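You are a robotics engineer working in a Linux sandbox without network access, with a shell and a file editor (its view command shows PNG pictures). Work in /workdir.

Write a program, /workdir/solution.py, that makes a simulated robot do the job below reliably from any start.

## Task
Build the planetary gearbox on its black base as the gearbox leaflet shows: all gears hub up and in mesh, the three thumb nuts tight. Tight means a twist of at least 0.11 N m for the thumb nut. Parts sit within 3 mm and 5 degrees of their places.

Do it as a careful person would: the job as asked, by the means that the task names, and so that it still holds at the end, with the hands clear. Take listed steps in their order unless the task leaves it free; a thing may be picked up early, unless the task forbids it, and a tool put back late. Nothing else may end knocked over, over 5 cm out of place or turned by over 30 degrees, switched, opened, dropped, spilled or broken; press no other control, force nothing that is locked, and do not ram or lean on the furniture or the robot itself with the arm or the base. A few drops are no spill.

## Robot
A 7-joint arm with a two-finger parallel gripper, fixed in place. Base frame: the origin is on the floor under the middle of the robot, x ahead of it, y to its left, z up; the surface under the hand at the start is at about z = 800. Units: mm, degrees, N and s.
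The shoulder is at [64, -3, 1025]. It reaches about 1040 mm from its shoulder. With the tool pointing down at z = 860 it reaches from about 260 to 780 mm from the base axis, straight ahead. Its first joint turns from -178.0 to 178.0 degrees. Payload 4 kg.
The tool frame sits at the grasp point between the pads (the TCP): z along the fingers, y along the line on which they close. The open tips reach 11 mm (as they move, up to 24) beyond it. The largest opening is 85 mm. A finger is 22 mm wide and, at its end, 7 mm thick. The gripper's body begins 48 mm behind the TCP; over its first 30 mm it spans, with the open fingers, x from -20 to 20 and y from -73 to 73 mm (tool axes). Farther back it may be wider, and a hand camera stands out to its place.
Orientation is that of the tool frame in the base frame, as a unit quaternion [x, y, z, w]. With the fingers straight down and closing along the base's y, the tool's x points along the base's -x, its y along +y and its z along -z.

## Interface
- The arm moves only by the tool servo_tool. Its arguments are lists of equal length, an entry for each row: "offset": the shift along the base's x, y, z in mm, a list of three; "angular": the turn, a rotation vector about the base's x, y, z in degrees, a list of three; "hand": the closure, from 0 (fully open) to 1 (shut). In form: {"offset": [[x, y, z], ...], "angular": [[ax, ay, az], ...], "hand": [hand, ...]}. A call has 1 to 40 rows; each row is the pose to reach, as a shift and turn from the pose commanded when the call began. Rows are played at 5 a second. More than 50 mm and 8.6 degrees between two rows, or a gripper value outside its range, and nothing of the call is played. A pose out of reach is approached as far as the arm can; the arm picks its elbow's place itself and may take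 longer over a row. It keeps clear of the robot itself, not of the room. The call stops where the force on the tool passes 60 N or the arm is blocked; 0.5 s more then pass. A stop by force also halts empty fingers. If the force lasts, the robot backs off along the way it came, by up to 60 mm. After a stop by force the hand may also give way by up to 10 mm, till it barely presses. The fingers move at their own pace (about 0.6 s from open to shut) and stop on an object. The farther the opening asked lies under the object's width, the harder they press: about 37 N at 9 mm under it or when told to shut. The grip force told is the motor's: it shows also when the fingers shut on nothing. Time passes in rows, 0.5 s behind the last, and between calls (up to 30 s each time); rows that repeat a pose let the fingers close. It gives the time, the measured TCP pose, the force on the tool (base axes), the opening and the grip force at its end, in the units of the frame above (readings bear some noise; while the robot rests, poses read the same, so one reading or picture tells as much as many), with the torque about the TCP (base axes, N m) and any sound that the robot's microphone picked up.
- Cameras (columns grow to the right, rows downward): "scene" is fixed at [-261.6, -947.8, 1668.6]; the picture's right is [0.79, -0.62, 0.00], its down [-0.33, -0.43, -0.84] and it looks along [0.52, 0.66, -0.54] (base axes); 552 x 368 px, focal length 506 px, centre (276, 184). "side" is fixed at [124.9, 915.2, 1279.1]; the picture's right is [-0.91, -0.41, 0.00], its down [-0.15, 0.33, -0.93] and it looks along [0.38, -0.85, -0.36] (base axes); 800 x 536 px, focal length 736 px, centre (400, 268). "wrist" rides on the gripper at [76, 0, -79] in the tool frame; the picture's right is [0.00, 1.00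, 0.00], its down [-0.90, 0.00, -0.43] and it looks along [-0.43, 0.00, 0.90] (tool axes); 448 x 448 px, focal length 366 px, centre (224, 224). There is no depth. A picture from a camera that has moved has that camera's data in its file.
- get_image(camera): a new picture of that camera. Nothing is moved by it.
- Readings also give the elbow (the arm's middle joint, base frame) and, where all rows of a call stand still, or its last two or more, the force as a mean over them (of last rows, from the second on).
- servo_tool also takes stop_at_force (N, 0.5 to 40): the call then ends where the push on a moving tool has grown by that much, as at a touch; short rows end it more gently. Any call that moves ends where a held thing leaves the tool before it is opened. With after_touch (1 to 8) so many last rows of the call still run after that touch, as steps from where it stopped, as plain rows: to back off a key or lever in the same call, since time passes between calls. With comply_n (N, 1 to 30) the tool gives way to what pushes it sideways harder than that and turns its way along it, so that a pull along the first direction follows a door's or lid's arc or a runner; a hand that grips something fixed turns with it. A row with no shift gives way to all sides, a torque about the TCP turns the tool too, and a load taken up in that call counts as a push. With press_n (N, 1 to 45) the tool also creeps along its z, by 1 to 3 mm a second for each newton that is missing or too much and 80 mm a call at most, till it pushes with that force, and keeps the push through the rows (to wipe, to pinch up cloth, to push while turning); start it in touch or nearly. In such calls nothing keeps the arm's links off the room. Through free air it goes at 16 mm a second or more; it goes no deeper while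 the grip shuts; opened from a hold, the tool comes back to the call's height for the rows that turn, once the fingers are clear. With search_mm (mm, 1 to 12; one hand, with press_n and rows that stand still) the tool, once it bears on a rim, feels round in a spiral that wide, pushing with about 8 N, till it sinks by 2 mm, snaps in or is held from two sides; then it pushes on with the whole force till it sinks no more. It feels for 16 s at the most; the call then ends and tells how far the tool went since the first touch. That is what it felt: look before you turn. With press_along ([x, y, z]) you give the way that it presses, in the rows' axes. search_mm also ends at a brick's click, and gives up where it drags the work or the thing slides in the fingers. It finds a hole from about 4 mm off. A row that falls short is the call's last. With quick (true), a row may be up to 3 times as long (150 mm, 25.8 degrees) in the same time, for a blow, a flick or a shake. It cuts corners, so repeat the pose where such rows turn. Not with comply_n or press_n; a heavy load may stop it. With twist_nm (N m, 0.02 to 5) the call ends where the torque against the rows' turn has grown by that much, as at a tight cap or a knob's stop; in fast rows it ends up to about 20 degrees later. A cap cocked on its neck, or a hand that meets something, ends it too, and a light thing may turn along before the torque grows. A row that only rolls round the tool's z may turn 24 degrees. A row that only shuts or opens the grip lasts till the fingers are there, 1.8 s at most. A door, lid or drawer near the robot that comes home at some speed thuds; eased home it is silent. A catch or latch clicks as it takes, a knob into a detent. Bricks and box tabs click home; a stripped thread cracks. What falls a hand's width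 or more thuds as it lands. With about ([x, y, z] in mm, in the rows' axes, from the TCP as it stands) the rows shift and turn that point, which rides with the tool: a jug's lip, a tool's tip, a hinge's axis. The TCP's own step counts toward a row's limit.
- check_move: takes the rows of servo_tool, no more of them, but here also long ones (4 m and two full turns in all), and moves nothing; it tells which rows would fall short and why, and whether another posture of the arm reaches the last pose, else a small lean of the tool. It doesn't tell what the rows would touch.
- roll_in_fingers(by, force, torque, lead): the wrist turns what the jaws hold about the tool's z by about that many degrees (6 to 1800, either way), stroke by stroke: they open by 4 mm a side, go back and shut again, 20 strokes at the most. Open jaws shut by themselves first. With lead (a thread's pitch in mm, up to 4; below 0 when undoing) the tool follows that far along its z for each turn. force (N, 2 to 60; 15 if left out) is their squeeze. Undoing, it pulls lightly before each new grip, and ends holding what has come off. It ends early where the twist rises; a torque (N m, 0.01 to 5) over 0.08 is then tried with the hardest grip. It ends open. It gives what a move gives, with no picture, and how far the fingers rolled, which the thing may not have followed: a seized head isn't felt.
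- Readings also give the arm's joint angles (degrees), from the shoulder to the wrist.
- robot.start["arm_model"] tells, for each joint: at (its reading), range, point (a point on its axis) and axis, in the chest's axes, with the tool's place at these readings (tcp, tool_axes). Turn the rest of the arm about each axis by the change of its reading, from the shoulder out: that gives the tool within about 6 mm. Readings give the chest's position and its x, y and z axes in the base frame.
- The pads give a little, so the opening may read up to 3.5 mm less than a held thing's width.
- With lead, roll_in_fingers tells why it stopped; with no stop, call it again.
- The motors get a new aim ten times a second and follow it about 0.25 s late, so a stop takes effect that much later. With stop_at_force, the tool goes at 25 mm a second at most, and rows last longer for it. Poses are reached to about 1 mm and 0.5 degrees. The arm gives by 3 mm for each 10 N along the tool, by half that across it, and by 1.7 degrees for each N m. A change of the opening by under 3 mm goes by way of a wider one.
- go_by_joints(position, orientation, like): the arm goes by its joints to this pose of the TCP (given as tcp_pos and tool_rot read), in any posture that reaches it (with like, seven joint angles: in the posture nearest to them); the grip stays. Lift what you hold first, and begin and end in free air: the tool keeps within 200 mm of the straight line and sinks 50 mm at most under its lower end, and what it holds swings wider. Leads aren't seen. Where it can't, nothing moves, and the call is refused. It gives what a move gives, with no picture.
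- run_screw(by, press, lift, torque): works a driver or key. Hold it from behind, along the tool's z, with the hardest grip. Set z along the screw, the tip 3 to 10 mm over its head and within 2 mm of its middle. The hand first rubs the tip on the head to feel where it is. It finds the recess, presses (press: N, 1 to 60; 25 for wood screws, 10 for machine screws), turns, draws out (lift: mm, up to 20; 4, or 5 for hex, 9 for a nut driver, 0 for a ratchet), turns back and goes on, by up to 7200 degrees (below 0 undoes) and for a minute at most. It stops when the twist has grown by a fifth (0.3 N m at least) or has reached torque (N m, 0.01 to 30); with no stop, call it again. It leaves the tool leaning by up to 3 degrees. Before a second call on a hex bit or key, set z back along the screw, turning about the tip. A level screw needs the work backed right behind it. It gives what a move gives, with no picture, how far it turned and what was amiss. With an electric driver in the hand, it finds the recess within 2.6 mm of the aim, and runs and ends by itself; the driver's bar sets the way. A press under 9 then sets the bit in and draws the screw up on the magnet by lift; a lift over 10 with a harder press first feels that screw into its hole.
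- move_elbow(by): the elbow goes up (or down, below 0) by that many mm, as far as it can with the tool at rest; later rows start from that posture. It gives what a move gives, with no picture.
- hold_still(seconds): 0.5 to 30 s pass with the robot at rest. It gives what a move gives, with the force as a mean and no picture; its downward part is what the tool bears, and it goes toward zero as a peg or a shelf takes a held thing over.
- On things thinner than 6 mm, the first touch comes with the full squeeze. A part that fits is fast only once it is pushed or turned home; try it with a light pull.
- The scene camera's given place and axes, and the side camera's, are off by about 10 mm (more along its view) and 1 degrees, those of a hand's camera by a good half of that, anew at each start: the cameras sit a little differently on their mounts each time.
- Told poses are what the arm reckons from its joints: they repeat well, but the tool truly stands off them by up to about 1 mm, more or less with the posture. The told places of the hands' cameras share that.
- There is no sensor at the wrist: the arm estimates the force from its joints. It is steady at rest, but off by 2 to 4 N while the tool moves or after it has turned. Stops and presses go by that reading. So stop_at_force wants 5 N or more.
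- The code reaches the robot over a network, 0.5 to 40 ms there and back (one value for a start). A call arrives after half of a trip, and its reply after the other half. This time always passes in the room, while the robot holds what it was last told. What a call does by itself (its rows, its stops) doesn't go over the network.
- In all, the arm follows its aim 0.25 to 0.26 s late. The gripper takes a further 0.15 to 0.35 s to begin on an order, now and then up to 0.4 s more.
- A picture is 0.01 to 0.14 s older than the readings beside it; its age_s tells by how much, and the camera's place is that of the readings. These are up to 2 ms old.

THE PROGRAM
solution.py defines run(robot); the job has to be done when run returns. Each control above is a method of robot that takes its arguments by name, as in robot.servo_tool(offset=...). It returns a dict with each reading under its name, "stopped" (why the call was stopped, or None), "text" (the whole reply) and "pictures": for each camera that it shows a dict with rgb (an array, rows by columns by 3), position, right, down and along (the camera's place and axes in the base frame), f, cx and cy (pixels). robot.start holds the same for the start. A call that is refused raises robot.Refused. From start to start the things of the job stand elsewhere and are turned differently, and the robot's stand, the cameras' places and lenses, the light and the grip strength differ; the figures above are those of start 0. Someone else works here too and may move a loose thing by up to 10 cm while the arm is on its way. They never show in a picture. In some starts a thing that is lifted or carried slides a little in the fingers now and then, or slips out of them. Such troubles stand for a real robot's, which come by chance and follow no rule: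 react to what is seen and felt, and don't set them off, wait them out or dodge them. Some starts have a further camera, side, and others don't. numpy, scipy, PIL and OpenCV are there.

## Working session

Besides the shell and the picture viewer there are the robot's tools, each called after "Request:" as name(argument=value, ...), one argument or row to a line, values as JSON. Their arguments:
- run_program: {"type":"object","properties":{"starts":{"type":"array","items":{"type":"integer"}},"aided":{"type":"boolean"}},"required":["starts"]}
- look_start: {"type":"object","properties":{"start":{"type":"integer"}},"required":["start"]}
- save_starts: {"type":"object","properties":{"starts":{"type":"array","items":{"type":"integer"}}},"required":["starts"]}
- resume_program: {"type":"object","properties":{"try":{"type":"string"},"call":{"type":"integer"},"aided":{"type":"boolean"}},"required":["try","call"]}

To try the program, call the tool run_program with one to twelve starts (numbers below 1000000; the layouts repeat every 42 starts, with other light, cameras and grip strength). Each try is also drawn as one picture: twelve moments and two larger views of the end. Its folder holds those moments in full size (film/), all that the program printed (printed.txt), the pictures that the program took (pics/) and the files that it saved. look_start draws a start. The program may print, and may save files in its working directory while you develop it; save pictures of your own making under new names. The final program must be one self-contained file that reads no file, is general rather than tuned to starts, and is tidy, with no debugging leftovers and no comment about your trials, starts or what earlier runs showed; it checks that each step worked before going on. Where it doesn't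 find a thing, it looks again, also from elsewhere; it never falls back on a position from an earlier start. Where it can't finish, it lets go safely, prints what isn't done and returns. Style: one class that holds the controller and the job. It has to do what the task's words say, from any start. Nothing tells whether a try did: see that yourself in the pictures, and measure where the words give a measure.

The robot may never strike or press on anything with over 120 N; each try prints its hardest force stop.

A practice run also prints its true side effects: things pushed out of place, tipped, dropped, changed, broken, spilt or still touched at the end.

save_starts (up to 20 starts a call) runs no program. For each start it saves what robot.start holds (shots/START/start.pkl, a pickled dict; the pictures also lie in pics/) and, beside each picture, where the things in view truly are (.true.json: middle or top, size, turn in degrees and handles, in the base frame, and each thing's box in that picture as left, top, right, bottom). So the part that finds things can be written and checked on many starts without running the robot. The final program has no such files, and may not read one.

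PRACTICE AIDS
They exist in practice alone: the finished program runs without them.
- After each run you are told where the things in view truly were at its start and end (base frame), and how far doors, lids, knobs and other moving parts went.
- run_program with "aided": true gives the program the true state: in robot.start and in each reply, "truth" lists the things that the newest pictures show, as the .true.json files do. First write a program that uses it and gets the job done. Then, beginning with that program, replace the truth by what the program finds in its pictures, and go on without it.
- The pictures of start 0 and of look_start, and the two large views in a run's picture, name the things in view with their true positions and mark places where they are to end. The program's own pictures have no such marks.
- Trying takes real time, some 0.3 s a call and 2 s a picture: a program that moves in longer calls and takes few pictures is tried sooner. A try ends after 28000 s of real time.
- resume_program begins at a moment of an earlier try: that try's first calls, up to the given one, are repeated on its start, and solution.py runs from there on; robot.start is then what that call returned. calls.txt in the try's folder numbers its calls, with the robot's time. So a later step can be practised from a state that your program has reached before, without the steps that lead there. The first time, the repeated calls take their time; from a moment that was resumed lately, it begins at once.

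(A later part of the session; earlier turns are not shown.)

```bash
cd /workdir/dev; cat p4_bench.py
```

```text
# ---------------------------------------------------------------- the bench
# A map has one cell for each mm of the base's frame, rows along x and columns along y.

MAP_CORNER, MAP_SIZE = np.array([-330, -660]), (800, 1320)
MAP_X, MAP_Y = (cells + corner for cells, corner in zip(np.ogrid[:MAP_SIZE[0], :MAP_SIZE[1]], MAP_CORNER))
PLATE_AREA = (MAP_X > PLATE_FRONT - 1) & (MAP_X < PLATE_BACK + 1) & (np.abs(MAP_Y) < PLATE_SIDE + 1)


def map_cells(base, points):
    cells = np.rint(apply(inverse(base), points)[..., :2]).astype(int) - MAP_CORNER
    return tuple(np.moveaxis(np.clip(cells, 0, np.array(MAP_SIZE) - 1), -1, 0))


def map_points(base, rows, columns, height):
    return apply(base, np.stack(np.broadcast_arrays(rows + MAP_CORNER[0], columns + MAP_CORNER[1],
                                                    height - base[2, 3]), axis=-1))


def footprint(base, pose, outline):
    rows, columns = map_cells(base, apply(pose, np.c_[outline, np.zeros(len(outline))]))
    return cv2.fillConvexPoly(np.zeros(MAP_SIZE, np.uint8), np.c_[columns, rows].astype(np.int32), 1) > 0


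def grown(heights, margin):
    return cv2.dilate(heights, cv2.getStructuringElement(cv2.MORPH_ELLIPSE, (2 * margin + 1,) * 2))


def behind_plate(eye, base, points):
    local, eye = apply(inverse(base), points), apply(inverse(base), eye)
    hidden = np.zeros(local.shape[:-1], bool)
    for level in (0, -PLATE_THICKNESS):
        x, y, _ = np.moveaxis(local + (eye - local) * (level - local[..., 2:]) / (eye[2] - local[..., 2:]), -1, 0)
        hidden |= (x > PLATE_FRONT - 2) & (x < PLATE_BACK + 2) & (np.abs(y) < PLATE_SIDE + 2)
    return hidden & (local[..., 2] < -PLATE_THICKNESS)


def in_sight(view, base, points):
    """Which points the view shows, hidden by neither a finger nor the base's plate."""
    return unhidden(view, points) & ~behind_plate(origin(view.camera), base, points)


def mosaic(base, views, layers, height, favour_overhead=4):
    """A map of the mean of the views' layers, as they lie on a level plane."""
    points = map_points(base, *(np.mgrid[:MAP_SIZE[0]:2, :MAP_SIZE[1]:2] + 0.5), height)
    total, weights = 0, 1e-30
    for view, layer in zip(views, layers):
        weight = in_sight(view, base, points) * unit(origin(view.camera) - points)[..., 2] ** favour_overhead
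        total = total + np.atleast_3d(sample(layer, project(view, points))) * weight[..., None]
        weights = weights + weight[..., None]
    return cv2.resize((total / weights).astype(np.float32), MAP_SIZE[::-1])


def specks(image):
    """Contrast of all that is small in every direction; long edges and plain surfaces have none."""
    grey = cv2.pyrDown(np.sqrt(image.mean(axis=2, dtype=np.float32) + 8))
    ends = np.rint(14 * towards(np.arange(0, 180, 10.0))[:, :2]).astype(int)
    lines = [cv2.line(np.zeros((29, 29), np.uint8), (14 - end).tolist(), (14 + end).tolist(), 1) for end in ends]
    without_dark = np.min([cv2.morphologyEx(grey, cv2.MORPH_CLOSE, line) for line in lines], axis=0)
    without_bright = np.max([cv2.morphologyEx(grey, cv2.MORPH_OPEN, line) for line in lines], axis=0)
    return cv2.pyrUp(np.clip(without_dark - without_bright - 0.15, 0, 1.5))


def colour_mask(view, colour):
    """Where a picture has the colour; plain steel is told by its contrast alone."""
    red, green, blue = np.moveaxis(view.image.astype(np.float32), -1, 0)
    if colour == "red":
        return red > 1.9 * green + 10
    if colour == "blue":
        return (blue > 1.7 * red + 10) & (green > 0.3 * blue + 0.6 * red)
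    if colour == "brass":
        return brassiness(view.image) > 0.33
    return specks(view.image)


def raised_points(views):
    """Points of printed or textured things, from features that neighbouring views share."""
    sift = cv2.SIFT_create(700, contrastThreshold=0.02)
    features = [sift.detectAndCompute(v.image.mean(axis=2).astype(np.uint8), v.clear.astype(np.uint8)) for v in views]
    points = [np.zeros((0, 3))]
    for (a, (keys_a, codes_a)), (b, (keys_b, codes_b)) in itertools.combinations(zip(views, features), 2):
        if min(len(keys_a), len(keys_b)) < 5 or not 60 < np.linalg.norm(origin(a.camera) - origin(b.camera)) < 260:
            continue
        matches = cv2.BFMatcher(cv2.NORM_L2, True).match(codes_a, codes_b)
        pixels = np.array([(keys_a[m.queryIdx].pt, keys_b[m.trainIdx].pt) for m in matches])
        found = cv2.triangulatePoints(inverse(a.camera)[:3], inverse(b.camera)[:3],
                                      ((pixels[:, 0] - a.centre) / a.f).T, ((pixels[:, 1] - b.centre) / b.f).T)
        found = (found[:3] / found[3]).T
        points.append(found[np.linalg.norm(project(a, found) - pixels[:, 0], axis=1) < 1.2])
    return np.concatenate(points)


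def find_leaflet(base, views):
    """Pose of the leaning leaflet's middle, or None: a plane through its print, then its outline."""
    points = apply(inverse(base), raised_points(views)) + PLATE_HEIGHT * Z
    points = points[(points[:, 2] > 8) & (points[:, 2] < 270) & (points[:, 0] > PLATE_BACK + 20)]
    if len(points) < 10:
        return None
    votes = []
    for skew in np.arange(-25, 25, 0.5):
        feet = points @ towards(skew) - points[:, 2] / np.tan(np.radians(LEAFLET_LEAN))
        counts = (np.abs(feet - feet[:, None]) < 2.5).sum(axis=1)
        votes.append((counts.max(), skew, feet[counts.argmax()]))
    _, skew, foot = max(votes)
    pose = base @ turn(Z * skew) @ shift([foot, 0, -PLATE_HEIGHT]) @ turn(-Y * LEAFLET_LEAN)
    poses = [pose @ shift([LEAFLET_LENGTH / 2 + 5, y, -2]) for y in range(-360, 361, 2)]
    pose = max(poses, key=lambda p: match_scores(LEAFLET, p, views[-7:], most=120)[0])
    pose, score = refine(LEAFLET, pose, views, slack=(5, 5, 2, 0.5, 0.5, 1))
    return pose if score > 0.75 else None


def find_board(shape, base, plan, views):
    """Pose of a board, or None; it is first sought in the plan, a map taken as a picture from far above."""
    camera = base @ shift((1e5 - PLATE_HEIGHT) * Z) @ turn(unit(X + Y) * 180)
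    above = SimpleNamespace(camera=camera, f=1e5, centre=-MAP_CORNER[::-1], tool=camera, opening=0,
                            clear=plan.any(axis=2), field=ndimage.uniform_filter(edge_field(plan), 3))
    offsets = level_grid(150, 3)
    poses = [base @ shift([-25, side, -PLATE_HEIGHT]) @ turn(Z * skew)
             for side in (-240, 240) for skew in np.arange(-30, 31, 1.5)]
    scores, pose = max(((match_scores(shape, p, [above], offsets, 150), p) for p in poses), key=lambda t: t[0].max())
    pose, score = refine(shape, shift(offsets[scores.argmax()]) @ pose, views, LEVEL_SLACK, spans=(5, 4, 3, 2, 1.5))
    return pose if score > 0.4 else None


def behind_front_edge(plan):
    """What the plan shows behind the bench's front edge, which is its longest straight step in brightness."""
    light = np.log(plan.mean(axis=2) + 1)
    shown = ndimage.binary_erosion(light > 1, iterations=3)
    rise = (np.clip(np.gradient(light, axis=0), -0.04, 0.04) * shown * (MAP_X < PLATE_FRONT)).ravel()
    depths = (np.rint(MAP_X + slope * MAP_Y).astype(int) + MAP_SIZE[0] for slope in np.arange(-0.4, 0.4, 0.004))
    steps, depth = max(((np.abs(np.bincount(d.ravel(), rise)), d) for d in depths), key=lambda t: t[0].max())
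    return shown & (depth > steps.argmax() + 5)


def boxes_round(mask, smallest):
    """The mask's larger patches, each filled out to the rectangle round it."""
    mask = cv2.morphologyEx(mask.astype(np.uint8), cv2.MORPH_OPEN, np.ones((5, 5)))
    boxes = np.zeros(MAP_SIZE, np.uint8)
    for outline in cv2.findContours(mask, cv2.RETR_EXTERNAL, cv2.CHAIN_APPROX_SIMPLE)[0]:
        if cv2.contourArea(outline) > smallest:
            cv2.fillConvexPoly(boxes, np.rint(cv2.boxPoints(cv2.minAreaRect(outline))).astype(np.int32), 1)
    return boxes > 0


def chart_bench(base, views):
    """Map of the heights of all but the loose parts, and of where on the bench a part can lie."""
    bench = base[2, 3] - PLATE_HEIGHT
    plan = mosaic(base, views, [view.image for view in views], bench + BOARD, 30)
    boards = [(shape, find_board(shape, base, plan, views)) for shape in (RING_BOARD, GEAR_BOARD)]
    leaflet_pose = find_leaflet(base, views)
    if leaflet_pose is None or any(pose is None for _, pose in boards):
        return None
    leaflet = np.zeros(MAP_SIZE, np.float32)
    face = apply(leaflet_pose, level_grid(50, 0.5) / 100 * [LEAFLET_LENGTH, LEAFLET_WIDTH, 0])
    leaflet[map_cells(base, face)] = np.maximum(face[:, 2] - bench, RACK + 2)
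    leaflet = grown(leaflet, 3)
    bins = boxes_round((plan[..., 2] > 2.2 * plan[..., 1] + 15) & (leaflet == 0), 700)

    uncharted = (MAP_X > 300) | (MAP_Y < -540) | (MAP_Y > 580)
    patches = [(bins, 80), (uncharted, 100), (PLATE_AREA, PLATE_HEIGHT),
               (np.hypot(MAP_X, MAP_Y) < 4.5, PLATE_HEIGHT + SHAFT_TOP)]
    patches += [(footprint(base, pose, outline), height)
                for shape, pose in boards for outline, _, height, _ in shape.prisms]
    patches += [(np.hypot(MAP_X - post[0], MAP_Y - post[1]) < radius, PLATE_HEIGHT + height)
                for post in ARM_HOLES for radius, height in ((6.5, SHOULDER), (3.5, STUD_TOP))]
    heights = leaflet
    for mask, height in patches:
        heights[mask] = np.maximum(heights[mask], height)
    return heights + np.float32(bench), behind_front_edge(plan) & (grown(heights, 3) <= RACK)


def peaks_of(base, layer, least, most, heights):
    """The points of a map's strongest peaks."""
    cells = np.argwhere((layer == cv2.dilate(layer, np.ones((15, 15)))) & (layer > least))
    cells = cells[np.argsort(-layer[tuple(cells.T)])[:most]]
    return map_points(base, *cells.T, heights[tuple(cells.T)])


def colour_map(base, views, colour, heights):
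    return mosaic(base, views, [colour_mask(view, colour) for view in views], heights[::2, ::2])


def likely_places(base, views, shape, allowed, floors):
    """Where the pictures show something of the shape's colour and size: the best points, and a grid over the base."""
    heights = floors + (20 if shape is RING else 7)
    evidence = colour_map(base, views, shape.colour, heights)
    spread = shape.radius * (0.8 if shape is RING or shape is PIN else 0.45)
    on_bench, anywhere = (cv2.GaussianBlur(layer, (0, 0), spread) for layer in (evidence * allowed, evidence))
    least, most = (0.04, 45) if shape is PIN else (0.12, 20)
    grid = np.nonzero((MAP_X % 14 == 0) & (MAP_Y % 14 == 0) & (np.hypot(MAP_X - 7, MAP_Y) < 105) & (anywhere > least))
    return peaks_of(base, on_bench, least, most, heights), map_points(base, *grid, heights[grid])


def arrivals(base, views, earlier_views, allowed, floors):
    """Where small things have come to lie since the earlier pictures, which were taken from the same places."""
    now, before = (colour_map(base, these, "plain", floors + 5) for these in (views, earlier_views))
    return peaks_of(base, cv2.GaussianBlur((now - before) * allowed, (0, 0), 4), 0.25, 8, floors + 5)


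def best_pose(shape, views, point, floors, reach, rests):
    """The best matching pose near a point, among these ways of resting on these floors."""
    slack = (9, 9, 0.5, 1, 1, 20) if shape is PIN else (9, 9, 2, 9, 9, 20)
    shape = STANDING_PIN if shape is PIN and rests == PIN.rests[:1] else shape
    step = np.linalg.norm(origin(views[0].camera) - point) / views[0].f * 1.2
    offsets = np.concatenate([level_grid(reach, step) + (floor - floors[0]) * Z for floor in floors])
    trials = []
    for tilt, height in rests:
        ranked = []
        for attitude in attitudes(shape, tilt):
            pose = placed(attitude, shape.middle, np.r_[point[:2], floors[0] + height])
            scores = match_scores(shape, pose, views[:3], offsets, 160)
            ranked.append((scores.max(), shift(offsets[scores.argmax()]) @ pose))
        trials += sorted(ranked, key=lambda trial: -trial[0])[:3]
    best = best_fit(refine(shape, pose, views, slack) for _, pose in trials)
    return best_fit([best, refine(shape, best[0], views, slack, spans=(6, 5, 4, 3, 2, 1.5))])


# ---------------------------------------------------------------- ways to hold a part

# Where on the pads a part may lie: how far beside their middle, and how far up from their tips.
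PAD_PLACES = ((0, 6), (0, 3), (-3, 4), (3, 4), (-6, 3.5), (6, 3.5), (-8.6, 2.2), (8.6, 2.2))


def new_part(shape, pose, score=0.0):
    """`misses` counts the failed tries to take the part."""
    return SimpleNamespace(shape=shape, pose=pose, score=score, misses=0)


def middle_of(part):
    return apply(part.pose, part.shape.middle)


def touches(part, point, margin):
    """Whether, seen from above, the point lies on the part or within the margin of it."""
    return np.linalg.norm((apply(part.pose, part.shape.skin) - point)[:, :2], axis=1).min() < margin + 2


def lie_alike(shape, a, b):
    between = inverse(a) @ b
    return tilt_of(between) < 12 and (shape is not BRIDGE or abs(wrap(spin_of(between), shape.period)) < 12)


def holds(part, bands, pitches):
    """Tool poses in the part's frame that close across its axis, each with its width and a penalty."""
    uphill = bearing(part.pose[2, :3])
    for (width, height, lowest), pitch in itertools.product(bands, pitches):
        sine, cosine = np.sin(np.radians(pitch)), np.cos(np.radians(pitch))
        if lowest is None:
            places = PAD_PLACES
        elif abs(pitch) <= 30:
            aside = np.clip(pitch / 4, -5, 5)
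            places = [(aside, (height - lowest - (11 - abs(aside)) * abs(sine)) / cosine)]
        else:
            continue
        tip, fingers = finger_reach(width - 2), finger_points(width + 2)
        for aside, depth in places:
            hold = placed(turn(Y * pitch) @ turn(X * 180), [aside, 0, tip - depth], height * Z)
            if not filled(part.shape, apply(hold, fingers)).any():
                penalty = abs(aside) + 3 * max(0, 4 - depth) + 5 * (lowest is None) + 0.5 * abs(pitch)
                yield from ((turn(Z * (uphill + spin)) @ hold, width, penalty) for spin in range(0, 360, 15))


def arm_holds(pitches):
    """Like holds, but across the end of one of the bridge's arms."""
    for spin, pitch, aside in itertools.product(POST_ANGLES, pitches, (0, -4, 4)):
        hold = placed(turn(Y * pitch) @ turn(X * 180), [aside, 0, finger_reach(ARM_WIDTH - 2) - 9],
                      [POST_CIRCLE - 6, 0, ARM_THICKNESS / 2])
        if hold[0, 2] < 0.4:
            yield from ((turn(Z * spin) @ hold @ turn(Z * roll), ARM_WIDTH, 10 + abs(aside)) for roll in (0, 180))


def straddles(part, base):
    """Like holds, but closing level round the whole part from any side, however it lies."""
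    skin = apply(part.pose, part.shape.skin) - middle_of(part)
    for heading in np.r_[bearing(axis_of(part.pose)) + np.arange(0, 360, 15), spin_of(base) + np.arange(0, 360, 90)]:
        across = towards(heading + 90)
        low, high = (skin @ across).min() - 0.5, (skin @ across).max() + 0.5
        skew = abs(wrap(angle_between(across, axis_of(part.pose)), 90))
        places = PAD_PLACES + ((-9, 0), (9, 0)) if high - low < 70 else ()
        for lean, (aside, depth) in itertools.product((-45, -28, -16, -8, 0, 8, 16, 28, 45), places):
            pose = placed(turn(Z * heading) @ turn(Y * lean) @ turn(X * 180),
                          [aside, 0, finger_reach(high - low - 6) - depth], middle_of(part) + across * (low + high) / 2)
            yield inverse(part.pose) @ pose, round(high - low), 2 * abs(aside) + 3 * max(0, 4 - depth) + skew / 2


def set_down_attitudes(hold, tilt):
    """Turns of a part that leave it at this tilt with the fingers closing level."""
    tips = [turn(hold[:3, 1] * angle) for angle in {tilt, -tilt}]
    return [turn(Z * heading) @ tip for heading in range(0, 360, 20) for tip in tips]


def held_pose(shape, grip, view):
    """The held part's pose; it may have sunk or spun between the pads if it then matches clearly better."""
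    fits, margin = [], 0.3 if shape.small else 0.1
    for sunk, spin in itertools.product((0, 1, 2, 3, 4, 5, 6.5, 8), range(-15, 15, 5) if shape.period else [0]):
        pose, score = refine(shape, shift(-sunk * Z) @ view.tool @ grip @ turn(Z * spin), [view],
                             slack=(0.3, 0.3, 0.05, 0.1, 0.3, 3), axes=view.tool[:3, :3], spans=(3, 2, 1.5))
        fits.append((pose, score - margin * (sunk > 0) - 0.01 * sunk - 0.1 * (spin != 0)))
    return best_fit(fits)[0]


def seated_pose(shape, pose, views):
    """The pose and score of a part on its pin or stud, where a gear may have turned."""
    spins = range(-15, 15, 5) if shape.period and shape is not BRIDGE else [0]
    found, score = best_fit(refine(shape, pose @ turn(Z * spin), views, (0.6, 0.6, 0.5, 0.1, 0.1, 5)) for spin in spins)
    return shift(origin(pose)) @ turn(Z * spin_of(found)), score * (np.linalg.norm(origin(found) - origin(pose)) < 2.5)


def centred(grip):
    """A part's pose in the tool frame once the pads have closed on it."""
    axis = axis_of(grip)
    if abs(axis[1]) > 0.35:
        return grip
    return placed(swing(axis, unit(axis * [1, 0, 1])) @ grip, 12 * Z, apply(grip, 12 * Z) * [1, 0, 1])
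```

```bash
cd /workdir/dev; cat p5_arm.py
```

```text
class GearboxBuilder:
    """The arm's controller and the job."""

    def __init__(self, robot):
        self.robot = robot
        self.reading = robot.start
        self.arm = robot.start["arm_model"]
        self.chest = shift(robot.start["chest position"])
        self.chest[:3, :3] = np.array(robot.start["chest axes"]).T
        self.shoulder = apply(self.chest, self.arm["point"][0][:2] + self.arm["point"][1][2:])
        self.closure = 0.0
        self.aim = self.tool
        self.mount = inverse(self.tool) @ self.told_camera(robot.start["pictures"]["wrist"])
        self.mount_error = np.eye(4)
        self.base = None
        self.bench = BENCH_GUESS
        self.ground = None
        self.bench_top = None
        self.floors = None
        self.maps = {}
        self.first_views = []
        self.arrivals = []
        self.mistaken = []
        self.loose = []
        self.fitted = []
        self.held = None
        self.setbacks = 0
        self.chance = np.random.default_rng(0)

    # ------------------------------------------------------------ the arm

    @property
    def tool(self):
        pose = shift(self.reading["tcp_pos"])
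        pose[:3, :3] = Rotation.from_quat(self.reading["tool_rot"]).as_matrix()
        return pose

    @property
    def opening(self):
        return self.reading["gripper_width"]

    def azimuth(self, point):
        return bearing(point - self.shoulder)

    def roll_of(self, pose):
        """Turn of the hand from its middle position, in which the camera is on the far side."""
        return wrap(spin_of(pose) - self.azimuth(apply(pose, WRIST)))

    def attitude(self, point, roll=0.0, lean=0.0):
        """Tool attitude over a point, with the fingers leaning away from the robot."""
        out = self.azimuth(point)
        return tool_attitude(towards(out) * np.sin(np.radians(lean)) - Z * np.cos(np.radians(lean)), out + roll)

    def forward(self, joints):
        """Tool pose at these joint angles, with a point on each joint's axis and its direction."""
        chain, points, axes = self.chest, [], []
        for angle, rest, point, axis in zip(joints, self.arm["at"], self.arm["point"], self.arm["axis"]):
            point, axis = np.array(point), np.array(axis)
            points.append(apply(chain, point))
            axes.append(chain[:3, :3] @ axis)
            chain = chain @ placed(turn(axis * (angle - rest)), point, point)
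        tool = shift(self.arm["tcp"])
        tool[:3, :3] = np.array(self.arm["tool_axes"]).T
        return chain @ tool, np.array(points), np.array(axes)

    def solve(self, pose, joints):
        """Joint angles for the pose with the third joint as given, the wrist bent down and room to spare, or None."""
        joints, moving = np.array(joints, float), [0, 1, 3, 4, 5, 6]
        low, high = np.array(self.arm["range"]).T
        for _ in range(25):
            now, points, axes = self.forward(joints)
            error = np.r_[(origin(pose) - origin(now)) / 300, np.radians(turn_vector(pose @ inverse(now)))]
            if np.linalg.norm(error) < 1e-3:
                inside = (joints > low + [5, 5, 5, 12, 5, 4, 8]) & (joints < high - [5, 5, 5, 2, 5, 4, 8])
                bend = np.cos(np.radians(joints[4])) * np.sin(np.radians(joints[5]))
                return joints if inside.all() and joints[5] > 0 and bend > 0.2 else None
            jacobian = np.c_[np.cross(axes, origin(now) - points) / 300, axes][moving].T
            step = np.degrees(np.linalg.solve(jacobian.T @ jacobian + 1e-4 * np.eye(6), jacobian.T @ error))
            joints[moving] += step * min(1.0, 25 / np.abs(step).max())
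        return None

    def posture(self, pose):
        """Joint angles that reach the pose with the elbow up, or None."""
        return self.solve(pose, [self.azimuth(apply(pose, WRIST)), 35, 0, 80, 0, 65, self.roll_of(pose)])

    def command(self, control, aim=None, **arguments):
        """Calls a control and keeps track of the commanded pose; says whether it ran to its end."""
        try:
            self.reading = control(**arguments)
        except self.robot.Refused:
            return False
        done = not self.reading["stopped"] and "out of reach" not in self.reading["text"]
        self.aim = aim if done and aim is not None else self.tool
        return done

    def play(self, poses, **options):
        """One servo call through these tool poses; says whether it ran to its end."""
        start = self.aim
        done = self.command(self.robot.servo_tool, None if "press_n" in options else poses[-1],
                            offset=[(origin(p) - origin(start)).tolist() for p in poses],
                            angular=[turn_vector(p @ inverse(start)).tolist() for p in poses],
                            hand=[self.closure] * len(poses), **options)
        if "on the row's line" in self.reading["text"]:
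            self.aim = min(paced([start] + poses, 1), key=lambda pose: row_count(pose, self.tool, 50))
        return done

    def glide(self, pose, speed=100.0, **options):
        """Moves straight to a pose and comes to rest; says whether it got there."""
        rows = paced([self.aim, pose], speed) + [pose]
        return all(self.play(rows[k:k + 40], **options) for k in range(0, len(rows), 40))

    def swing_to(self, goal, last):
        """Moves all joints evenly to a pose and its posture, in stages short enough for the arm to take no detour."""
        first = np.array(self.reading["joint angles"])
        stages = np.linspace(first, last, int(np.abs(last - first)[:6].max() / 45) + 2)[1:]
        poses = [self.forward(joints)[0] for joints in stages[:-1]] + [goal]
        return all(self.command(self.robot.go_by_joints, pose, position=origin(pose).tolist(), like=joints.tolist(),
                                orientation=Rotation.from_matrix(pose[:3, :3]).as_quat().tolist())
                   for pose, joints in zip(poses, stages))

    def set_opening(self, opening):
        closure = float(np.clip(1 - opening / WIDE_OPEN, 0, 1))
        if closure != self.closure:
            self.closure = closure
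            self.play([self.aim] * 3)

    def heights_with(self, parts):
        heights = self.ground.copy()
        for part in parts:
            points = apply(part.pose, part.shape.skin)
            np.maximum.at(heights, map_cells(self.base, points), points[:, 2] + 0.6)
        return heights

    def chart_obstacles(self, without=None):
        """Height maps of all that stands on the bench, widened by several margins."""
        parts = [part for part in self.loose + self.fitted if part.shape is not PIN or part.score > LIKELY]
        heights = self.heights_with([part for part in parts if part is not without])
        self.maps = {margin: grown(heights, margin) for margin in (1, 2, 4, 6, 12)}

    def headroom(self, points, margin):
        return float((points[:, 2] - self.maps[margin][map_cells(self.base, points)]).min())

    def clearance(self, pose, fingers, roomy=False):
        """Least height of the hand over whatever is under it or close beside it."""
        return min(self.headroom(apply(pose, fingers), 6 if roomy else 2),
                   self.headroom(apply(pose, BODY_POINTS), 12 if roomy else 6) - (10 if roomy else 4))

    def open_in_the_clear(self, opening):
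        """Moves the empty fingers, after rising if they would brush something."""
        if self.maps:
            swept = np.concatenate([finger_points(o) for o in np.linspace(self.opening, opening, 6)])
            lift = 6 - self.headroom(apply(self.aim, swept), 6)
            if lift > 0:
                self.glide(self.within_reach(shift(lift * Z) @ self.aim), speed=80)
        self.set_opening(opening)

    def within_reach(self, pose):
        """The pose, shifted level just enough for the elbow to be neither straight nor folded."""
        span = apply(pose, WRIST) - self.shoulder
        level = np.linalg.norm(span[:2])
        nearest, farthest = np.sqrt(np.maximum(np.square([252, 730]) - span[2] ** 2, 0))
        return shift(towards(bearing(span)) * (np.clip(level, nearest, farthest) - level)) @ pose

    def cheapest(self, choices):
        """Of (cost, tool pose) pairs, the cheapest pose within reach."""
        ranked = sorted(choices, key=lambda choice: choice[0] + self.whim())
        return next((pose for _, pose in ranked if self.posture(pose) is not None), None)

    def whim(self):
        """A random cost, so that what has just failed is tried in another way."""
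        return self.chance.uniform(0, 5 * self.setbacks)

    def way_is_clear(self, first, last):
        """Whether the hand and its load pass over everything as the joints move evenly between two postures."""
        points = np.r_[finger_points(self.opening), BODY_POINTS]
        if self.held:
            points = np.r_[points, apply(self.held.grip, self.held.shape.skin[::5])]
        way = np.linspace(first, last, int(np.abs((last - first) * [1, 1, 1, 1, 0.5, 0.5, 0.2]).max()) + 2)
        return not self.maps or all(self.headroom(apply(self.forward(joints)[0], points), 12) > 13
                                    for joints in self.chance.permutation(way))

    def lookout(self, point=X):
        """A tool pose well above everything, near the robot on the side of the point."""
        place = apply(turn(Z * bearing(point)), LOOKOUT)
        return shift(place) @ self.attitude(place)

    def travel(self, goal):
        """Goes to a pose, by way of the lookout if there is no shorter way; says whether it got there."""
        held = self.holding()
        return self.hop(goal) or (held == self.holding() and self.hop(self.lookout(origin(goal))) and self.hop(goal))

    def hop(self, goal):
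        """Rises as far as need be, swings over and comes down to a pose; says whether it got there."""
        ends, postures = [self.aim, goal], [np.array(self.reading["joint angles"]), self.posture(goal)]
        if postures[1] is None:
            return False
        for level in np.arange(min(self.aim[2, 3], goal[2, 3]), LOOKOUT[2] + 100, 15):
            for k, pose in enumerate((self.aim, goal)):
                for straightening in (0, 0.25, 0.5) if level > pose[2, 3] else ():
                    lean = swing(axis_of(pose), axis_of(pose) - straightening * (axis_of(pose) + Z))
                    raised = self.within_reach(placed(lean @ pose, 0 * Z, np.r_[pose[:2, 3], level]))
                    joints = self.solve(raised, postures[k])
                    if joints is not None:
                        ends[k], postures[k] = raised, joints
                        break
            if self.way_is_clear(*postures):
                return ((ends[0] is self.aim or self.glide(ends[0])) and self.swing_to(ends[1], postures[1])
                        and (ends[1] is goal or self.glide(goal)))
        return False

    # ------------------------------------------------------------ the camera

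    @staticmethod
    def told_camera(picture):
        pose = shift(picture["position"])
        axes = np.array([picture["right"], picture["down"], picture["along"]]).T
        pose[:3, :3] = Rotation.from_matrix(axes).as_matrix()
        return pose

    def look(self):
        picture = self.robot.get_image(camera="wrist")["pictures"]["wrist"]
        told = self.told_camera(picture)
        view = SimpleNamespace(
            image=np.asarray(picture["rgb"], np.uint8), told=told, camera=told @ self.mount_error,
            f=picture["f"], centre=np.array([picture["cx"], picture["cy"]]) - 0.5,
            tool=self.tool, opening=self.opening)
        fingers = np.zeros(view.image.shape[:2], np.uint8)
        for block in finger_blocks(view.opening):
            corners = np.rint(project(view, apply(view.tool, block))).astype(np.int32)
            cv2.fillConvexPoly(fingers, cv2.convexHull(corners), 1)
        view.clear = cv2.dilate(fingers, np.ones((5, 5))) == 0
        view.field = edge_field(view.image)
        return view

    def look_at(self, point, distance, roll=0.0, lean=25.0):
        """A picture with the point in its middle, or None; the hand leans further if reach needs it."""
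        for extra in (0, 5, 10, 15, 20, 25, -10, -20, -30):
            pose = placed(self.attitude(point, roll, lean + extra), apply(self.mount, distance * Z), point)
            if self.posture(pose) is not None:
                return self.look() if self.travel(pose) else None
        return None

    # ------------------------------------------------------------ the base

    def find_base(self):
        height = BENCH_GUESS + PLATE_HEIGHT
        self.hop(self.lookout())
        for reach, azimuth in itertools.product((520, 400, 640), (0, 35, -35, 65, -65)):
            point = self.shoulder * [1, 1, 0] + reach * towards(azimuth) + height * Z
            view = self.look_at(point, 430, lean=35)
            rough = view and spot_base(view, height)
            if rough is not None and self.calibrate(rough):
                return
        raise RuntimeError("the gearbox base was not found")

    def calibrate(self, rough):
        """Solves for the camera's mounting error and the base's pose from views of the bushes."""
        views, sightings = [], []

        def poses(q):
            return rough @ shift(q[:3]) @ turn(Z * q[3]), shift(q[4:7]) @ turn(q[7:])

        def misfit(q):
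            base, error = poses(q)
            bushes = bush_points(base)
            pixels = [project(view, bushes[k], view.told @ error) - pixel for view, k, pixel in sightings]
            return np.r_[np.ravel(pixels), 0.3 * q / [99, 99, 5, 99, 5, 5, 10, 1, 1, 1]]

        q, residue = np.zeros(10), np.inf
        for aside, distance, roll, lean in (
                (0, 300, 0, 25), (110, 290, 0, 25), (-110, 290, 0, 25), (0, 200, 0, 25), (0, 210, -75, 0),
                (0, 210, -150, 0), (0, 220, -140, 22), (0, 210, 0, 0), (0, 210, 75, 0), (0, 220, 140, 22),
                (0, 210, 150, 0), (0, 330, 70, 15)):
            base, self.mount_error = poses(q)
            view = self.look_at(origin(base) + aside * towards(self.azimuth(origin(base)) + 90), distance, roll, lean)
            if view is None:
                continue
            spotted = spot_base(view, base[2, 3])
            if spotted is None and not views:
                return False
            if spotted is not None:
                base = shift(origin(spotted)) @ turn(Z * (spin_of(base) + wrap(spin_of(spotted) - spin_of(base), 120)))
            pixels = [bush_pixel(view, guess) for guess in bush_points(base)]
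            sightings += [(view, k, pixel) for k, pixel in enumerate(pixels) if pixel is not None]
            views.append(view)
            solution = least_squares(misfit, q, loss="soft_l1", f_scale=0.5)
            q, residue = solution.x, np.median(np.abs(solution.fun))
        if len(sightings) < 15 or residue > 0.8:
            self.mount_error = np.eye(4)
            return False
        base, self.mount_error = poses(q)
        self.mount = self.mount @ self.mount_error
        self.base = min((base @ turn(Z * third) for third in (0, 120, 240)),
                        key=lambda pose: plate_lightness(views, pose))
        self.bench = self.base[2, 3] - PLATE_HEIGHT
        return True

    def view_base(self):
        """Pictures the base from four sides, and notes from them where it is and how its gears' teeth stand."""
        self.open_in_the_clear(WIDE_OPEN)
        views = [self.look_at(origin(self.base) - 20 * Z, 270, roll, 5) for roll in (135, 45, -45, -135)]
        views = [view for view in views if view]
        self.follow_base(views)
        for gear in self.fitted_of(SUN) + self.fitted_of(PLANET):
            gear.pose, _ = seated_pose(gear.shape, gear.pose, views)
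        return views

    def follow_base(self, views):
        """The base is not bolted down. If it has shifted, the bench has to be surveyed anew."""
        plate, offsets = self.base @ shift(-PLATE_THICKNESS * Z), level_grid(105, 1.5)
        trials = [(match_scores(PLATE, pose, views, offsets, 120), pose)
                  for pose in (plate @ turn(Z * spin) for spin in range(-30, 31, 2))]
        scores, turned = max(trials, key=lambda trial: trial[0].max())
        plate, score = best_fit(refine(PLATE, pose, views, LEVEL_SLACK)
                                for pose in (plate, shift(offsets[scores.argmax()]) @ turned))
        moved = plate @ shift(PLATE_THICKNESS * Z) @ inverse(self.base)
        if score > 0.5 and np.abs(bush_points(moved @ self.base) - bush_points(self.base)).max() > 1.6:
            self.base = moved @ self.base
            self.loose = []
            for part in self.fitted:
                part.pose = moved @ part.pose
```

```bash
cd /workdir/dev; cat p6_parts.py p7_handle.py
```

```text
    # ------------------------------------------------------------ finding the loose parts

    def fitted_of(self, shape):
        return [part for part in self.fitted if part.shape is shape]

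    def still_to_fit(self, shape):
        return shape.count - len(self.fitted_of(shape))

    def on_base(self, part):
        return middle_of(part)[2] > self.base[2, 3]

    def best_views(self, views, point, radius):
        rim = point + radius * towards(np.arange(0, 360, 45.0))
        shares = [(in_sight(view, self.base, rim).mean(), view) for view in views]
        costs = [(np.linalg.norm(origin(view.camera) - point) / share ** 2, view)
                 for share, view in shares if share > 0.6]
        return [view for _, view in sorted(costs, key=lambda pair: pair[0])[:4]]

    def recognise(self, shape, point, views, reach):
        """The best match for a part of this shape near the point, however it lies."""
        part = new_part(shape, shift(point - shape.middle))
        views = self.best_views(views, point, shape.radius + 4)
        if len(views) < 2:
            return part
        around = map_cells(self.base, point + level_grid(shape.radius + 4, 2))
        floors, counts = np.unique(self.floors[around], return_counts=True)
        floors = floors[np.argsort(-counts)[:3 if shape.small else 12]]
        for tried, end in ((0, 1), (1, max(shape.alike, 2)), (max(shape.alike, 2), None)):
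            rests = shape.rests[tried:end]
            if rests and (part.score < SURE or tried < shape.alike):
                pose, score = best_pose(shape, views, point, floors, reach, rests)
                middle = apply(pose, shape.middle)
                under = map_cells(self.base, middle + level_grid(3 if shape.small else 15, 3))
                if score > part.score and middle[2] > np.maximum(self.floors[under], self.ground[under]).min():
                    part.pose, part.score = pose, score
        return part

    def weighed(self, match):
        """A match for a small part counts for more where something has newly come to lie."""
        match.score *= 1.6 if match.shape.small and any(touches(match, point, 1) for point in self.arrivals) else 1
        return match

    def survey(self, missing, stagger):
        """Pictures the base and the bench round it, and lists the parts that are still loose."""
        rows = ((-125, range(-400, 401, 160)), (0, range(480, -481, -160)),
                (140, (-400, -250, -110, 0, 110, 250, 400)))
        views = self.view_base()
        views += filter(None, [self.look_at(apply(self.base, [x + stagger / 2, y + stagger, -PLATE_HEIGHT]), 320)
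                               for x, row in rows for y in row])
        self.ground, self.bench_top = chart_bench(self.base, views) or (self.ground, self.bench_top)
        if self.ground is None:
            return
        self.floors = np.where(self.ground > self.bench + RACK + 1, np.float32(self.bench), self.ground)
        on_plate = ndimage.binary_erosion(PLATE_AREA, iterations=2)
        self.floors[on_plate] = np.round(grown(self.heights_with(self.fitted), 4))[on_plate]
        if not stagger:
            self.first_views = self.first_views or views
            self.arrivals = arrivals(self.base, views, self.first_views, self.bench_top, self.floors)
        self.loose = []
        for shape in (RING, BRIDGE, NUT, SUN, PLANET, PIN):
            if self.still_to_fit(shape):
                self.loose += self.find_parts(shape, views, shape is missing)
        self.chart_obstacles()

    def find_parts(self, shape, views, thorough):
        """The loose parts of a shape; a thorough search goes on to the base itself if one is lacking."""
        on_bench, on_base = likely_places(self.base, views, shape, self.bench_top, self.floors)
        matches, parts = [], []
        for places, reach in ((on_bench, 8), (self.arrivals, 14), (on_base, 8)):
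            matches += [self.weighed(self.recognise(shape, point, views, reach)) for point in places
                        if not any(touches(part, point, 3) for part in self.loose)]
            parts = self.best_of(shape, matches)
            if not thorough or sum(part.score > SURE for part in parts) == self.still_to_fit(shape):
                break
        return parts

    def best_of(self, shape, matches):
        """As many distinct matches as there are parts to fit; for pins, which are faint, also doubtful ones."""
        parts, wanted = [], self.still_to_fit(shape)
        known = self.loose + [other for other in self.mistaken if other.shape is shape]
        for part in sorted(matches, key=lambda match: -match.score):
            if (wanted and part.score > (0.4 if shape is PIN else 0.3)
                    and not any(touches(other, middle_of(part), 3) for other in known + parts)):
                parts.append(part)
                wanted -= part.score > SURE or shape is not PIN
        return parts

    def close_view(self, point, radius, others):
        """A picture of the point from as near as is safe, from another side than the other views."""
        points = np.r_[finger_points(self.opening), BODY_POINTS]
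        rim = point + radius * towards(np.arange(0, 360, 45.0)) - 5 * Z
        choices = []
        for roll, lean in itertools.product(range(-150, 151, 30), (-5, 10, 25, 45)):
            for distance in range(150 + int(radius), 300, 15):
                pose = placed(self.attitude(point, roll, lean), apply(self.mount, distance * Z), point)
                if self.headroom(apply(pose, points), 12) > 14:
                    eye = apply(pose, origin(self.mount))
                    apart = min([angle_between(eye - point, origin(view.camera) - point) for view in others] + [40])
                    cost = distance + 0.15 * abs(roll - self.roll_of(self.aim)) - 4 * apart
                    cost += 1.5 * abs(angle_between(eye - point, Z) - 28)
                    choices.append((cost + 300 * behind_plate(eye, self.base, rim).mean(), pose))
                    break
        pose = self.cheapest(choices)
        return self.look() if pose is not None and self.travel(pose) else None

    def inspect(self, part, shape, least):
        """Looks closely from several sides whether the part is there and of this shape, and how it lies."""
        self.open_in_the_clear(WIDE_OPEN)
        views = []
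        for _ in range(3):
            views += filter(None, [self.close_view(middle_of(part), shape.radius, views)])
            seen = self.recognise(shape, middle_of(part), views, reach=9)
            if seen.score > SURE:
                break
        if self.weighed(seen).score < least:
            return False
        part.shape, part.pose, part.score = shape, seen.pose, seen.score
        self.settle(part)
        return True

    def settle(self, part):
        """A part is not sunk into what it lies on; if it is nearly upright on a flat place, it is exactly so."""
        floor = self.floors[map_cells(self.base, middle_of(part) + level_grid(6, 3))].min()
        sunk = floor + min(height for _, height in part.shape.rests) - middle_of(part)[2]
        part.pose = shift(np.clip(sunk, 0, 2.5) * Z) @ part.pose
        foot = origin(part.pose) + part.shape.radius * towards(np.arange(0, 360, 30.0))
        flat = np.ptp(self.floors[map_cells(self.base, foot)]) < 1
        if tilt_of(part.pose) < (8 if flat or part.shape.small else 1):
            part.pose = plumb(part.pose, part.shape.height * 0.7 * Z)

    def locate(self, shape):
        """A loose part of this shape, freshly measured; looks over the whole bench again if need be."""
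        for surveys, stagger in enumerate((None, 0, 50, -50, 0)):
            if surveys:
                self.mistaken = self.mistaken if surveys < 3 else []
                self.survey(shape if self.maps else None, stagger)
            alike = [part for part in self.loose
                     if part.shape is shape or (part.shape.colour == shape.colour and part.score < SURE)]
            alike.sort(key=lambda p: (p.shape is not shape, not self.on_base(p), self.whim() / 50 - p.score))
            doubtful = []
            for part in alike:
                if self.inspect(part, shape, LIKELY if surveys < 4 or self.on_base(part) else 0.5):
                    if part.score > SURE or shape is not PIN or self.on_base(part):
                        return part
                    doubtful.append(part)
                elif part.shape is shape:
                    if part.score > SURE and not surveys:
                        break
                    self.dismiss(part)
            if doubtful:
                return max(doubtful, key=lambda p: p.score - self.whim() / 100)
        raise RuntimeError(f"no {shape.name} was found")

    def dismiss(self, part):
        """Notes that a match was no part, or none that can be taken."""
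        self.mistaken.append(part)
        self.forget(part)

    def forget(self, part):
        self.loose = [other for other in self.loose if other is not part]
        self.chart_obstacles()

    # ------------------------------------------------------------ taking and moving parts

    def workable(self, pose):
        """Whether the arm can reach the pose, back out of it along the fingers and rise from there."""
        return all(self.posture(shift(up * Z) @ pose @ shift(-back * Z)) is not None
                   for up, back in ((0, 0), (0, APPROACH), (60, 0)))

    def grasps(self, part, candidates, give=4.5, narrowing=1.0):
        """Of the candidate holds, those that touch nothing else, best first.

        `give` is the doubt about the width; `narrowing` lets the fingers' sides come nearer to things.
        """
        found = []
        for (hold, width, penalty), gap in itertools.product(candidates, (11, 6)):
            pose = part.pose @ hold
            fingers = np.r_[finger_points(width + gap), finger_points(width - 2)] * [narrowing, 1, 1]
            lean = 180 - tilt_of(pose)
            if lean < MOST_LEAN and all(self.clearance(pose @ shift(-back * Z), fingers) > 0.6
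                                        for back in (0, 15, 30, APPROACH)):
                cost = penalty + lean ** 2 / 150 + 0.03 * abs(self.roll_of(pose)) + 11 - gap
                cost += 12 * (self.clearance(pose, fingers, roomy=True) < 0.6) + 20 * abs(pose[2, 1])
                found.append(SimpleNamespace(hold=hold, width=width, gap=gap, give=give, cost=cost + self.whim()))
        for grasp in sorted(found, key=lambda g: g.cost):
            if self.workable(part.pose @ grasp.hold):
                yield grasp

    def free_spot(self, shape):
        """The flat place within easy reach that has the most room round it."""
        heights = self.maps[2]
        flat = (cv2.morphologyEx(heights, cv2.MORPH_GRADIENT, np.ones((3, 3))) < 0.5) & self.bench_top
        room = np.minimum(ndimage.distance_transform_edt(flat), shape.radius + 45)
        room += 0.3 * np.minimum(ndimage.distance_transform_edt(heights < self.bench + 40), 150)
        rows, columns = np.mgrid[:MAP_SIZE[0]:5, :MAP_SIZE[1]:5].reshape(2, -1)
        points = map_points(self.base, rows, columns, heights[rows, columns])
        beyond = np.maximum(np.abs(np.linalg.norm((points - self.shoulder)[:, :2], axis=1) - 520) - 60, 0)
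        return points[np.argmax(room[rows, columns] - 0.3 * beyond
                                - 0.05 * np.linalg.norm(points - origin(self.base), axis=1))]

    def plan_move(self, part):
        """A grasp, and a pose in the open to set the part down in: upright, or else a turn nearer to that."""
        shape, spot = part.shape, self.free_spot(part.shape)
        stages = [(spot + height * Z, tilt) for tilt, height in sorted(shape.rests) if tilt in (0, TOPPLING, 90, 180)]
        dead_ends = []
        for k, (point, tilt) in enumerate(stages):
            for grasp, target in self.moves(part, point, tilt):
                if not any(lie_alike(shape, target, other) for other in dead_ends):
                    if tilt <= TOPPLING or any(self.moves(new_part(shape, target), *stages[k - 1])):
                        return grasp, target
                    dead_ends.append(target)
        return self.plan_rescue(part, spot)

    def plan_rescue(self, part, spot):
        """Any grasp at all on a part that is hemmed in, and a pose to set it down in just as it lies."""
        middle = middle_of(part)
        height = middle[2] - apply(part.pose, part.shape.skin)[:, 2].min() + 0.5
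        grasps = (grasp for narrowing in (1, 0.85, 0.7, 0.55)
                  for grasp in self.grasps(part, straddles(part, self.base), 25, narrowing))
        for grasp in itertools.islice(grasps, 20):
            for heading in self.azimuth(spot) - self.azimuth(middle) + np.array([0, 45, -45, 90, -90]):
                pose = placed(turn(Z * heading) @ part.pose, part.shape.middle, spot + height * Z) @ grasp.hold
                pose = shift(max(0.0, 1.2 - self.clearance(pose, finger_points(grasp.width + 8))) * Z) @ pose
                if self.workable(pose):
                    return grasp, pose @ inverse(grasp.hold)
        return None, None

    def moves(self, part, point, tilt):
        """Grasps and poses, best first, for setting a part down at a tilt with its middle at a point."""
        outward = towards(self.azimuth(point))
        pitches = [pitch for pitch in range(-170, 181, 10) if abs(abs(pitch) - tilt) < MOST_LEAN]
        for end_over_end in (0, 180) if part.shape is PIN and tilt_of(part.pose) > 45 else (0,):
            part.pose = part.pose @ placed(turn(X * end_over_end), part.shape.middle, part.shape.middle)
            found, candidates = [], list(holds(part, part.shape.bands, pitches))
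            candidates += arm_holds(pitches) if part.shape is BRIDGE else []
            for grasp in itertools.islice(self.grasps(part, candidates), 60):
                fingers = finger_points(grasp.width + 8)
                for attitude in set_down_attitudes(grasp.hold, tilt):
                    pose = placed(attitude, part.shape.middle, point) @ grasp.hold
                    lean = 180 - tilt_of(pose)
                    drop = max(0.0, 1.2 - self.clearance(pose, fingers)) if lean < MOST_LEAN else np.inf
                    if drop < 3:
                        cost = grasp.cost + lean ** 2 / 150 + 6 * drop + 0.03 * abs(self.roll_of(pose))
                        found.append((cost + 60 * abs(axis_of(attitude) @ outward), grasp, shift(drop * Z) @ pose))
            for _, grasp, pose in sorted(found, key=lambda move: move[0]):
                if self.workable(pose):
                    yield grasp, pose @ inverse(grasp.hold)

    def holding(self):
        return self.held is not None and self.reading["grip_force"] > 3 and self.opening > 4

    def pick(self, part, grasp):
        """Takes the part and lifts it; says whether it is in the hand as planned."""
        self.chart_obstacles()
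        self.open_in_the_clear(grasp.width + grasp.gap)
        if not self.travel(part.pose @ grasp.hold @ shift(-APPROACH * Z)):
            return False
        pose, score = refine(part.shape, part.pose, [self.look()], slack=(2, 2, 0.15, 0.2, 0.2, 2))
        if score > 0.3:
            part.pose = pose
            self.settle(part)
        elif not part.misses:
            return False
        pose = part.pose @ grasp.hold
        self.glide(pose @ shift(-34 * Z))
        if self.glide(pose, speed=25, stop_at_force=10) or self.glide(pose, speed=15, stop_at_force=10):
            self.set_opening(0)
        if self.closure < 1 or self.opening < 4 or not -grasp.give < self.opening - grasp.width < grasp.give / 2:
            self.set_opening(grasp.width + grasp.gap)
            self.glide(pose @ shift(-APPROACH * Z), speed=80)
            return False
        self.held = SimpleNamespace(shape=part.shape, width=grasp.width, grip=centred(inverse(self.tool) @ part.pose))
        self.forget(part)
        self.check_grip()
        lifted = self.glide(shift(30 * unit(Z - axis_of(self.aim))) @ self.aim, speed=25, stop_at_force=14)
        if self.holding() and not lifted:
            self.loose.append(self.let_go())
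        return self.holding()

    def check_grip(self):
        """Measures how the part lies in the fingers, where it may have slid or turned."""
        view = self.look()
        self.held.grip = centred(inverse(view.tool) @ held_pose(self.held.shape, self.held.grip, view))

    def carry(self, target):
        """Brings the held part to a pose in free air and checks on it; says whether it is still held."""
        for _ in range(2):
            if self.holding() and self.travel(target @ inverse(self.held.grip)) and self.holding():
                self.check_grip()
                return True
        return False

    def lower(self, target, speed=8):
        """Lowers the held part until it bears on something; gives its height over the target pose."""
        for _ in range(2):
            self.glide(shift(-(self.height_over(target) + 5) * Z) @ self.aim, speed, stop_at_force=9)
            if self.height_over(target) < 1.2:
                break
        return self.height_over(target)

    def height_over(self, target):
        return (self.tool @ self.held.grip)[2, 3] - target[2, 3]

    def let_go(self, gap=4):
        """Opens the fingers a little and draws them back."""
        part = new_part(self.held.shape, self.tool @ self.held.grip, score=2.0)
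        self.set_opening(self.held.width + gap)
        self.held = None
        self.glide(self.aim @ shift(-APPROACH * Z), speed=80)
        return part

    def set_down(self, target):
        """Puts the held part on the bench; says whether it got there."""
        if not self.carry(shift(20 * Z) @ target):
            return False
        self.glide(shift(6 * Z) @ target @ inverse(self.held.grip), speed=25, stop_at_force=10)
        self.lower(target, speed=6)
        self.loose.append(self.let_go(gap=10))
        self.chart_obstacles()
        return True

    def empty_hand(self):
        """Puts down a part that did not go in; if it has slipped out, the bench has to be surveyed anew."""
        if self.holding():
            spot = self.free_spot(self.held.shape)
            self.set_down(shift(spot) @ turn(Z * spin_of(self.attitude(spot) @ self.held.grip)))
        if self.holding():
            raise RuntimeError(f"the {self.held.shape.name} could not be put down")
        if self.held:
            self.held, self.loose = None, []

    def fetch(self, shape, place):
        """Gets a part into the hand, held so that it can be fitted; first sets it upright if need be."""
        while self.setbacks < 12:
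            part = self.locate(shape)
            self.chart_obstacles(without=part)
            upright = tilt_of(part.pose) < (1 if shape.small else 20)
            pitches = () if not upright else (0,) if shape.small else (0, -7, 7, -14, 14)
            grasp = next((g for g in itertools.islice(self.grasps(part, holds(part, shape.bands[:1], pitches)), 40)
                          if self.choose_seat(shape, place, inverse(g.hold)) is not None), None)
            grasp, target = (grasp, None) if grasp else self.plan_move(part)
            taken = grasp and self.pick(part, grasp)
            if taken and target is None:
                return
            self.setbacks += 0.3 if taken and self.set_down(target) else 1
            part.misses += not taken and not self.held
            if grasp is None or part.misses > 1 + (part.score > SURE):
                self.dismiss(part)
            self.empty_hand()
            if np.linalg.norm(middle_of(part) - origin(self.base)) < 150:
                self.view_base()
        raise RuntimeError(f"the {shape.name} could not be taken and fitted")

    def tooth_phase(self, shape):
        spins = [spin_of(inverse(self.base) @ gear.pose) for gear in self.fitted_of(shape)]
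        return np.angle(np.exp(12j * np.radians(spins)).sum(), deg=True) / 12

    def seat_spins(self, shape):
        """The turns about its axis, on the base, at which a part goes in."""
        if shape is PLANET:
            return 15 - self.tooth_phase(SUN) + np.arange(0, 360, 30)
        if shape is RING:
            return 5 + self.tooth_phase(PLANET) / 3 + np.arange(0, 360, 10)
        return POST_ANGLES if shape is BRIDGE else np.arange(0, 360, 6)

    def choose_seat(self, shape, place, grip):
        """Of a part's equally good final poses at a place on the base, the one that suits the hand best."""
        fingers, choices = finger_points(shape.bands[0][0] + 4), []
        for spin in self.seat_spins(shape):
            pose = self.base @ shift(place) @ turn(Z * spin) @ inverse(grip)
            roll = self.roll_of(pose)
            if abs(roll) < 145 and self.headroom(apply(pose, BODY_POINTS), 6) > 4:
                crowding = sum(self.headroom(apply(pose, fingers), margin) < -1.5 for margin in (1, 2, 4, 6))
                choices.append((15 * crowding + 0.05 * abs(roll) + 0.02 * abs(roll - self.roll_of(self.aim)), pose))
        pose = self.cheapest(choices)
        return None if pose is None else pose @ grip
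```

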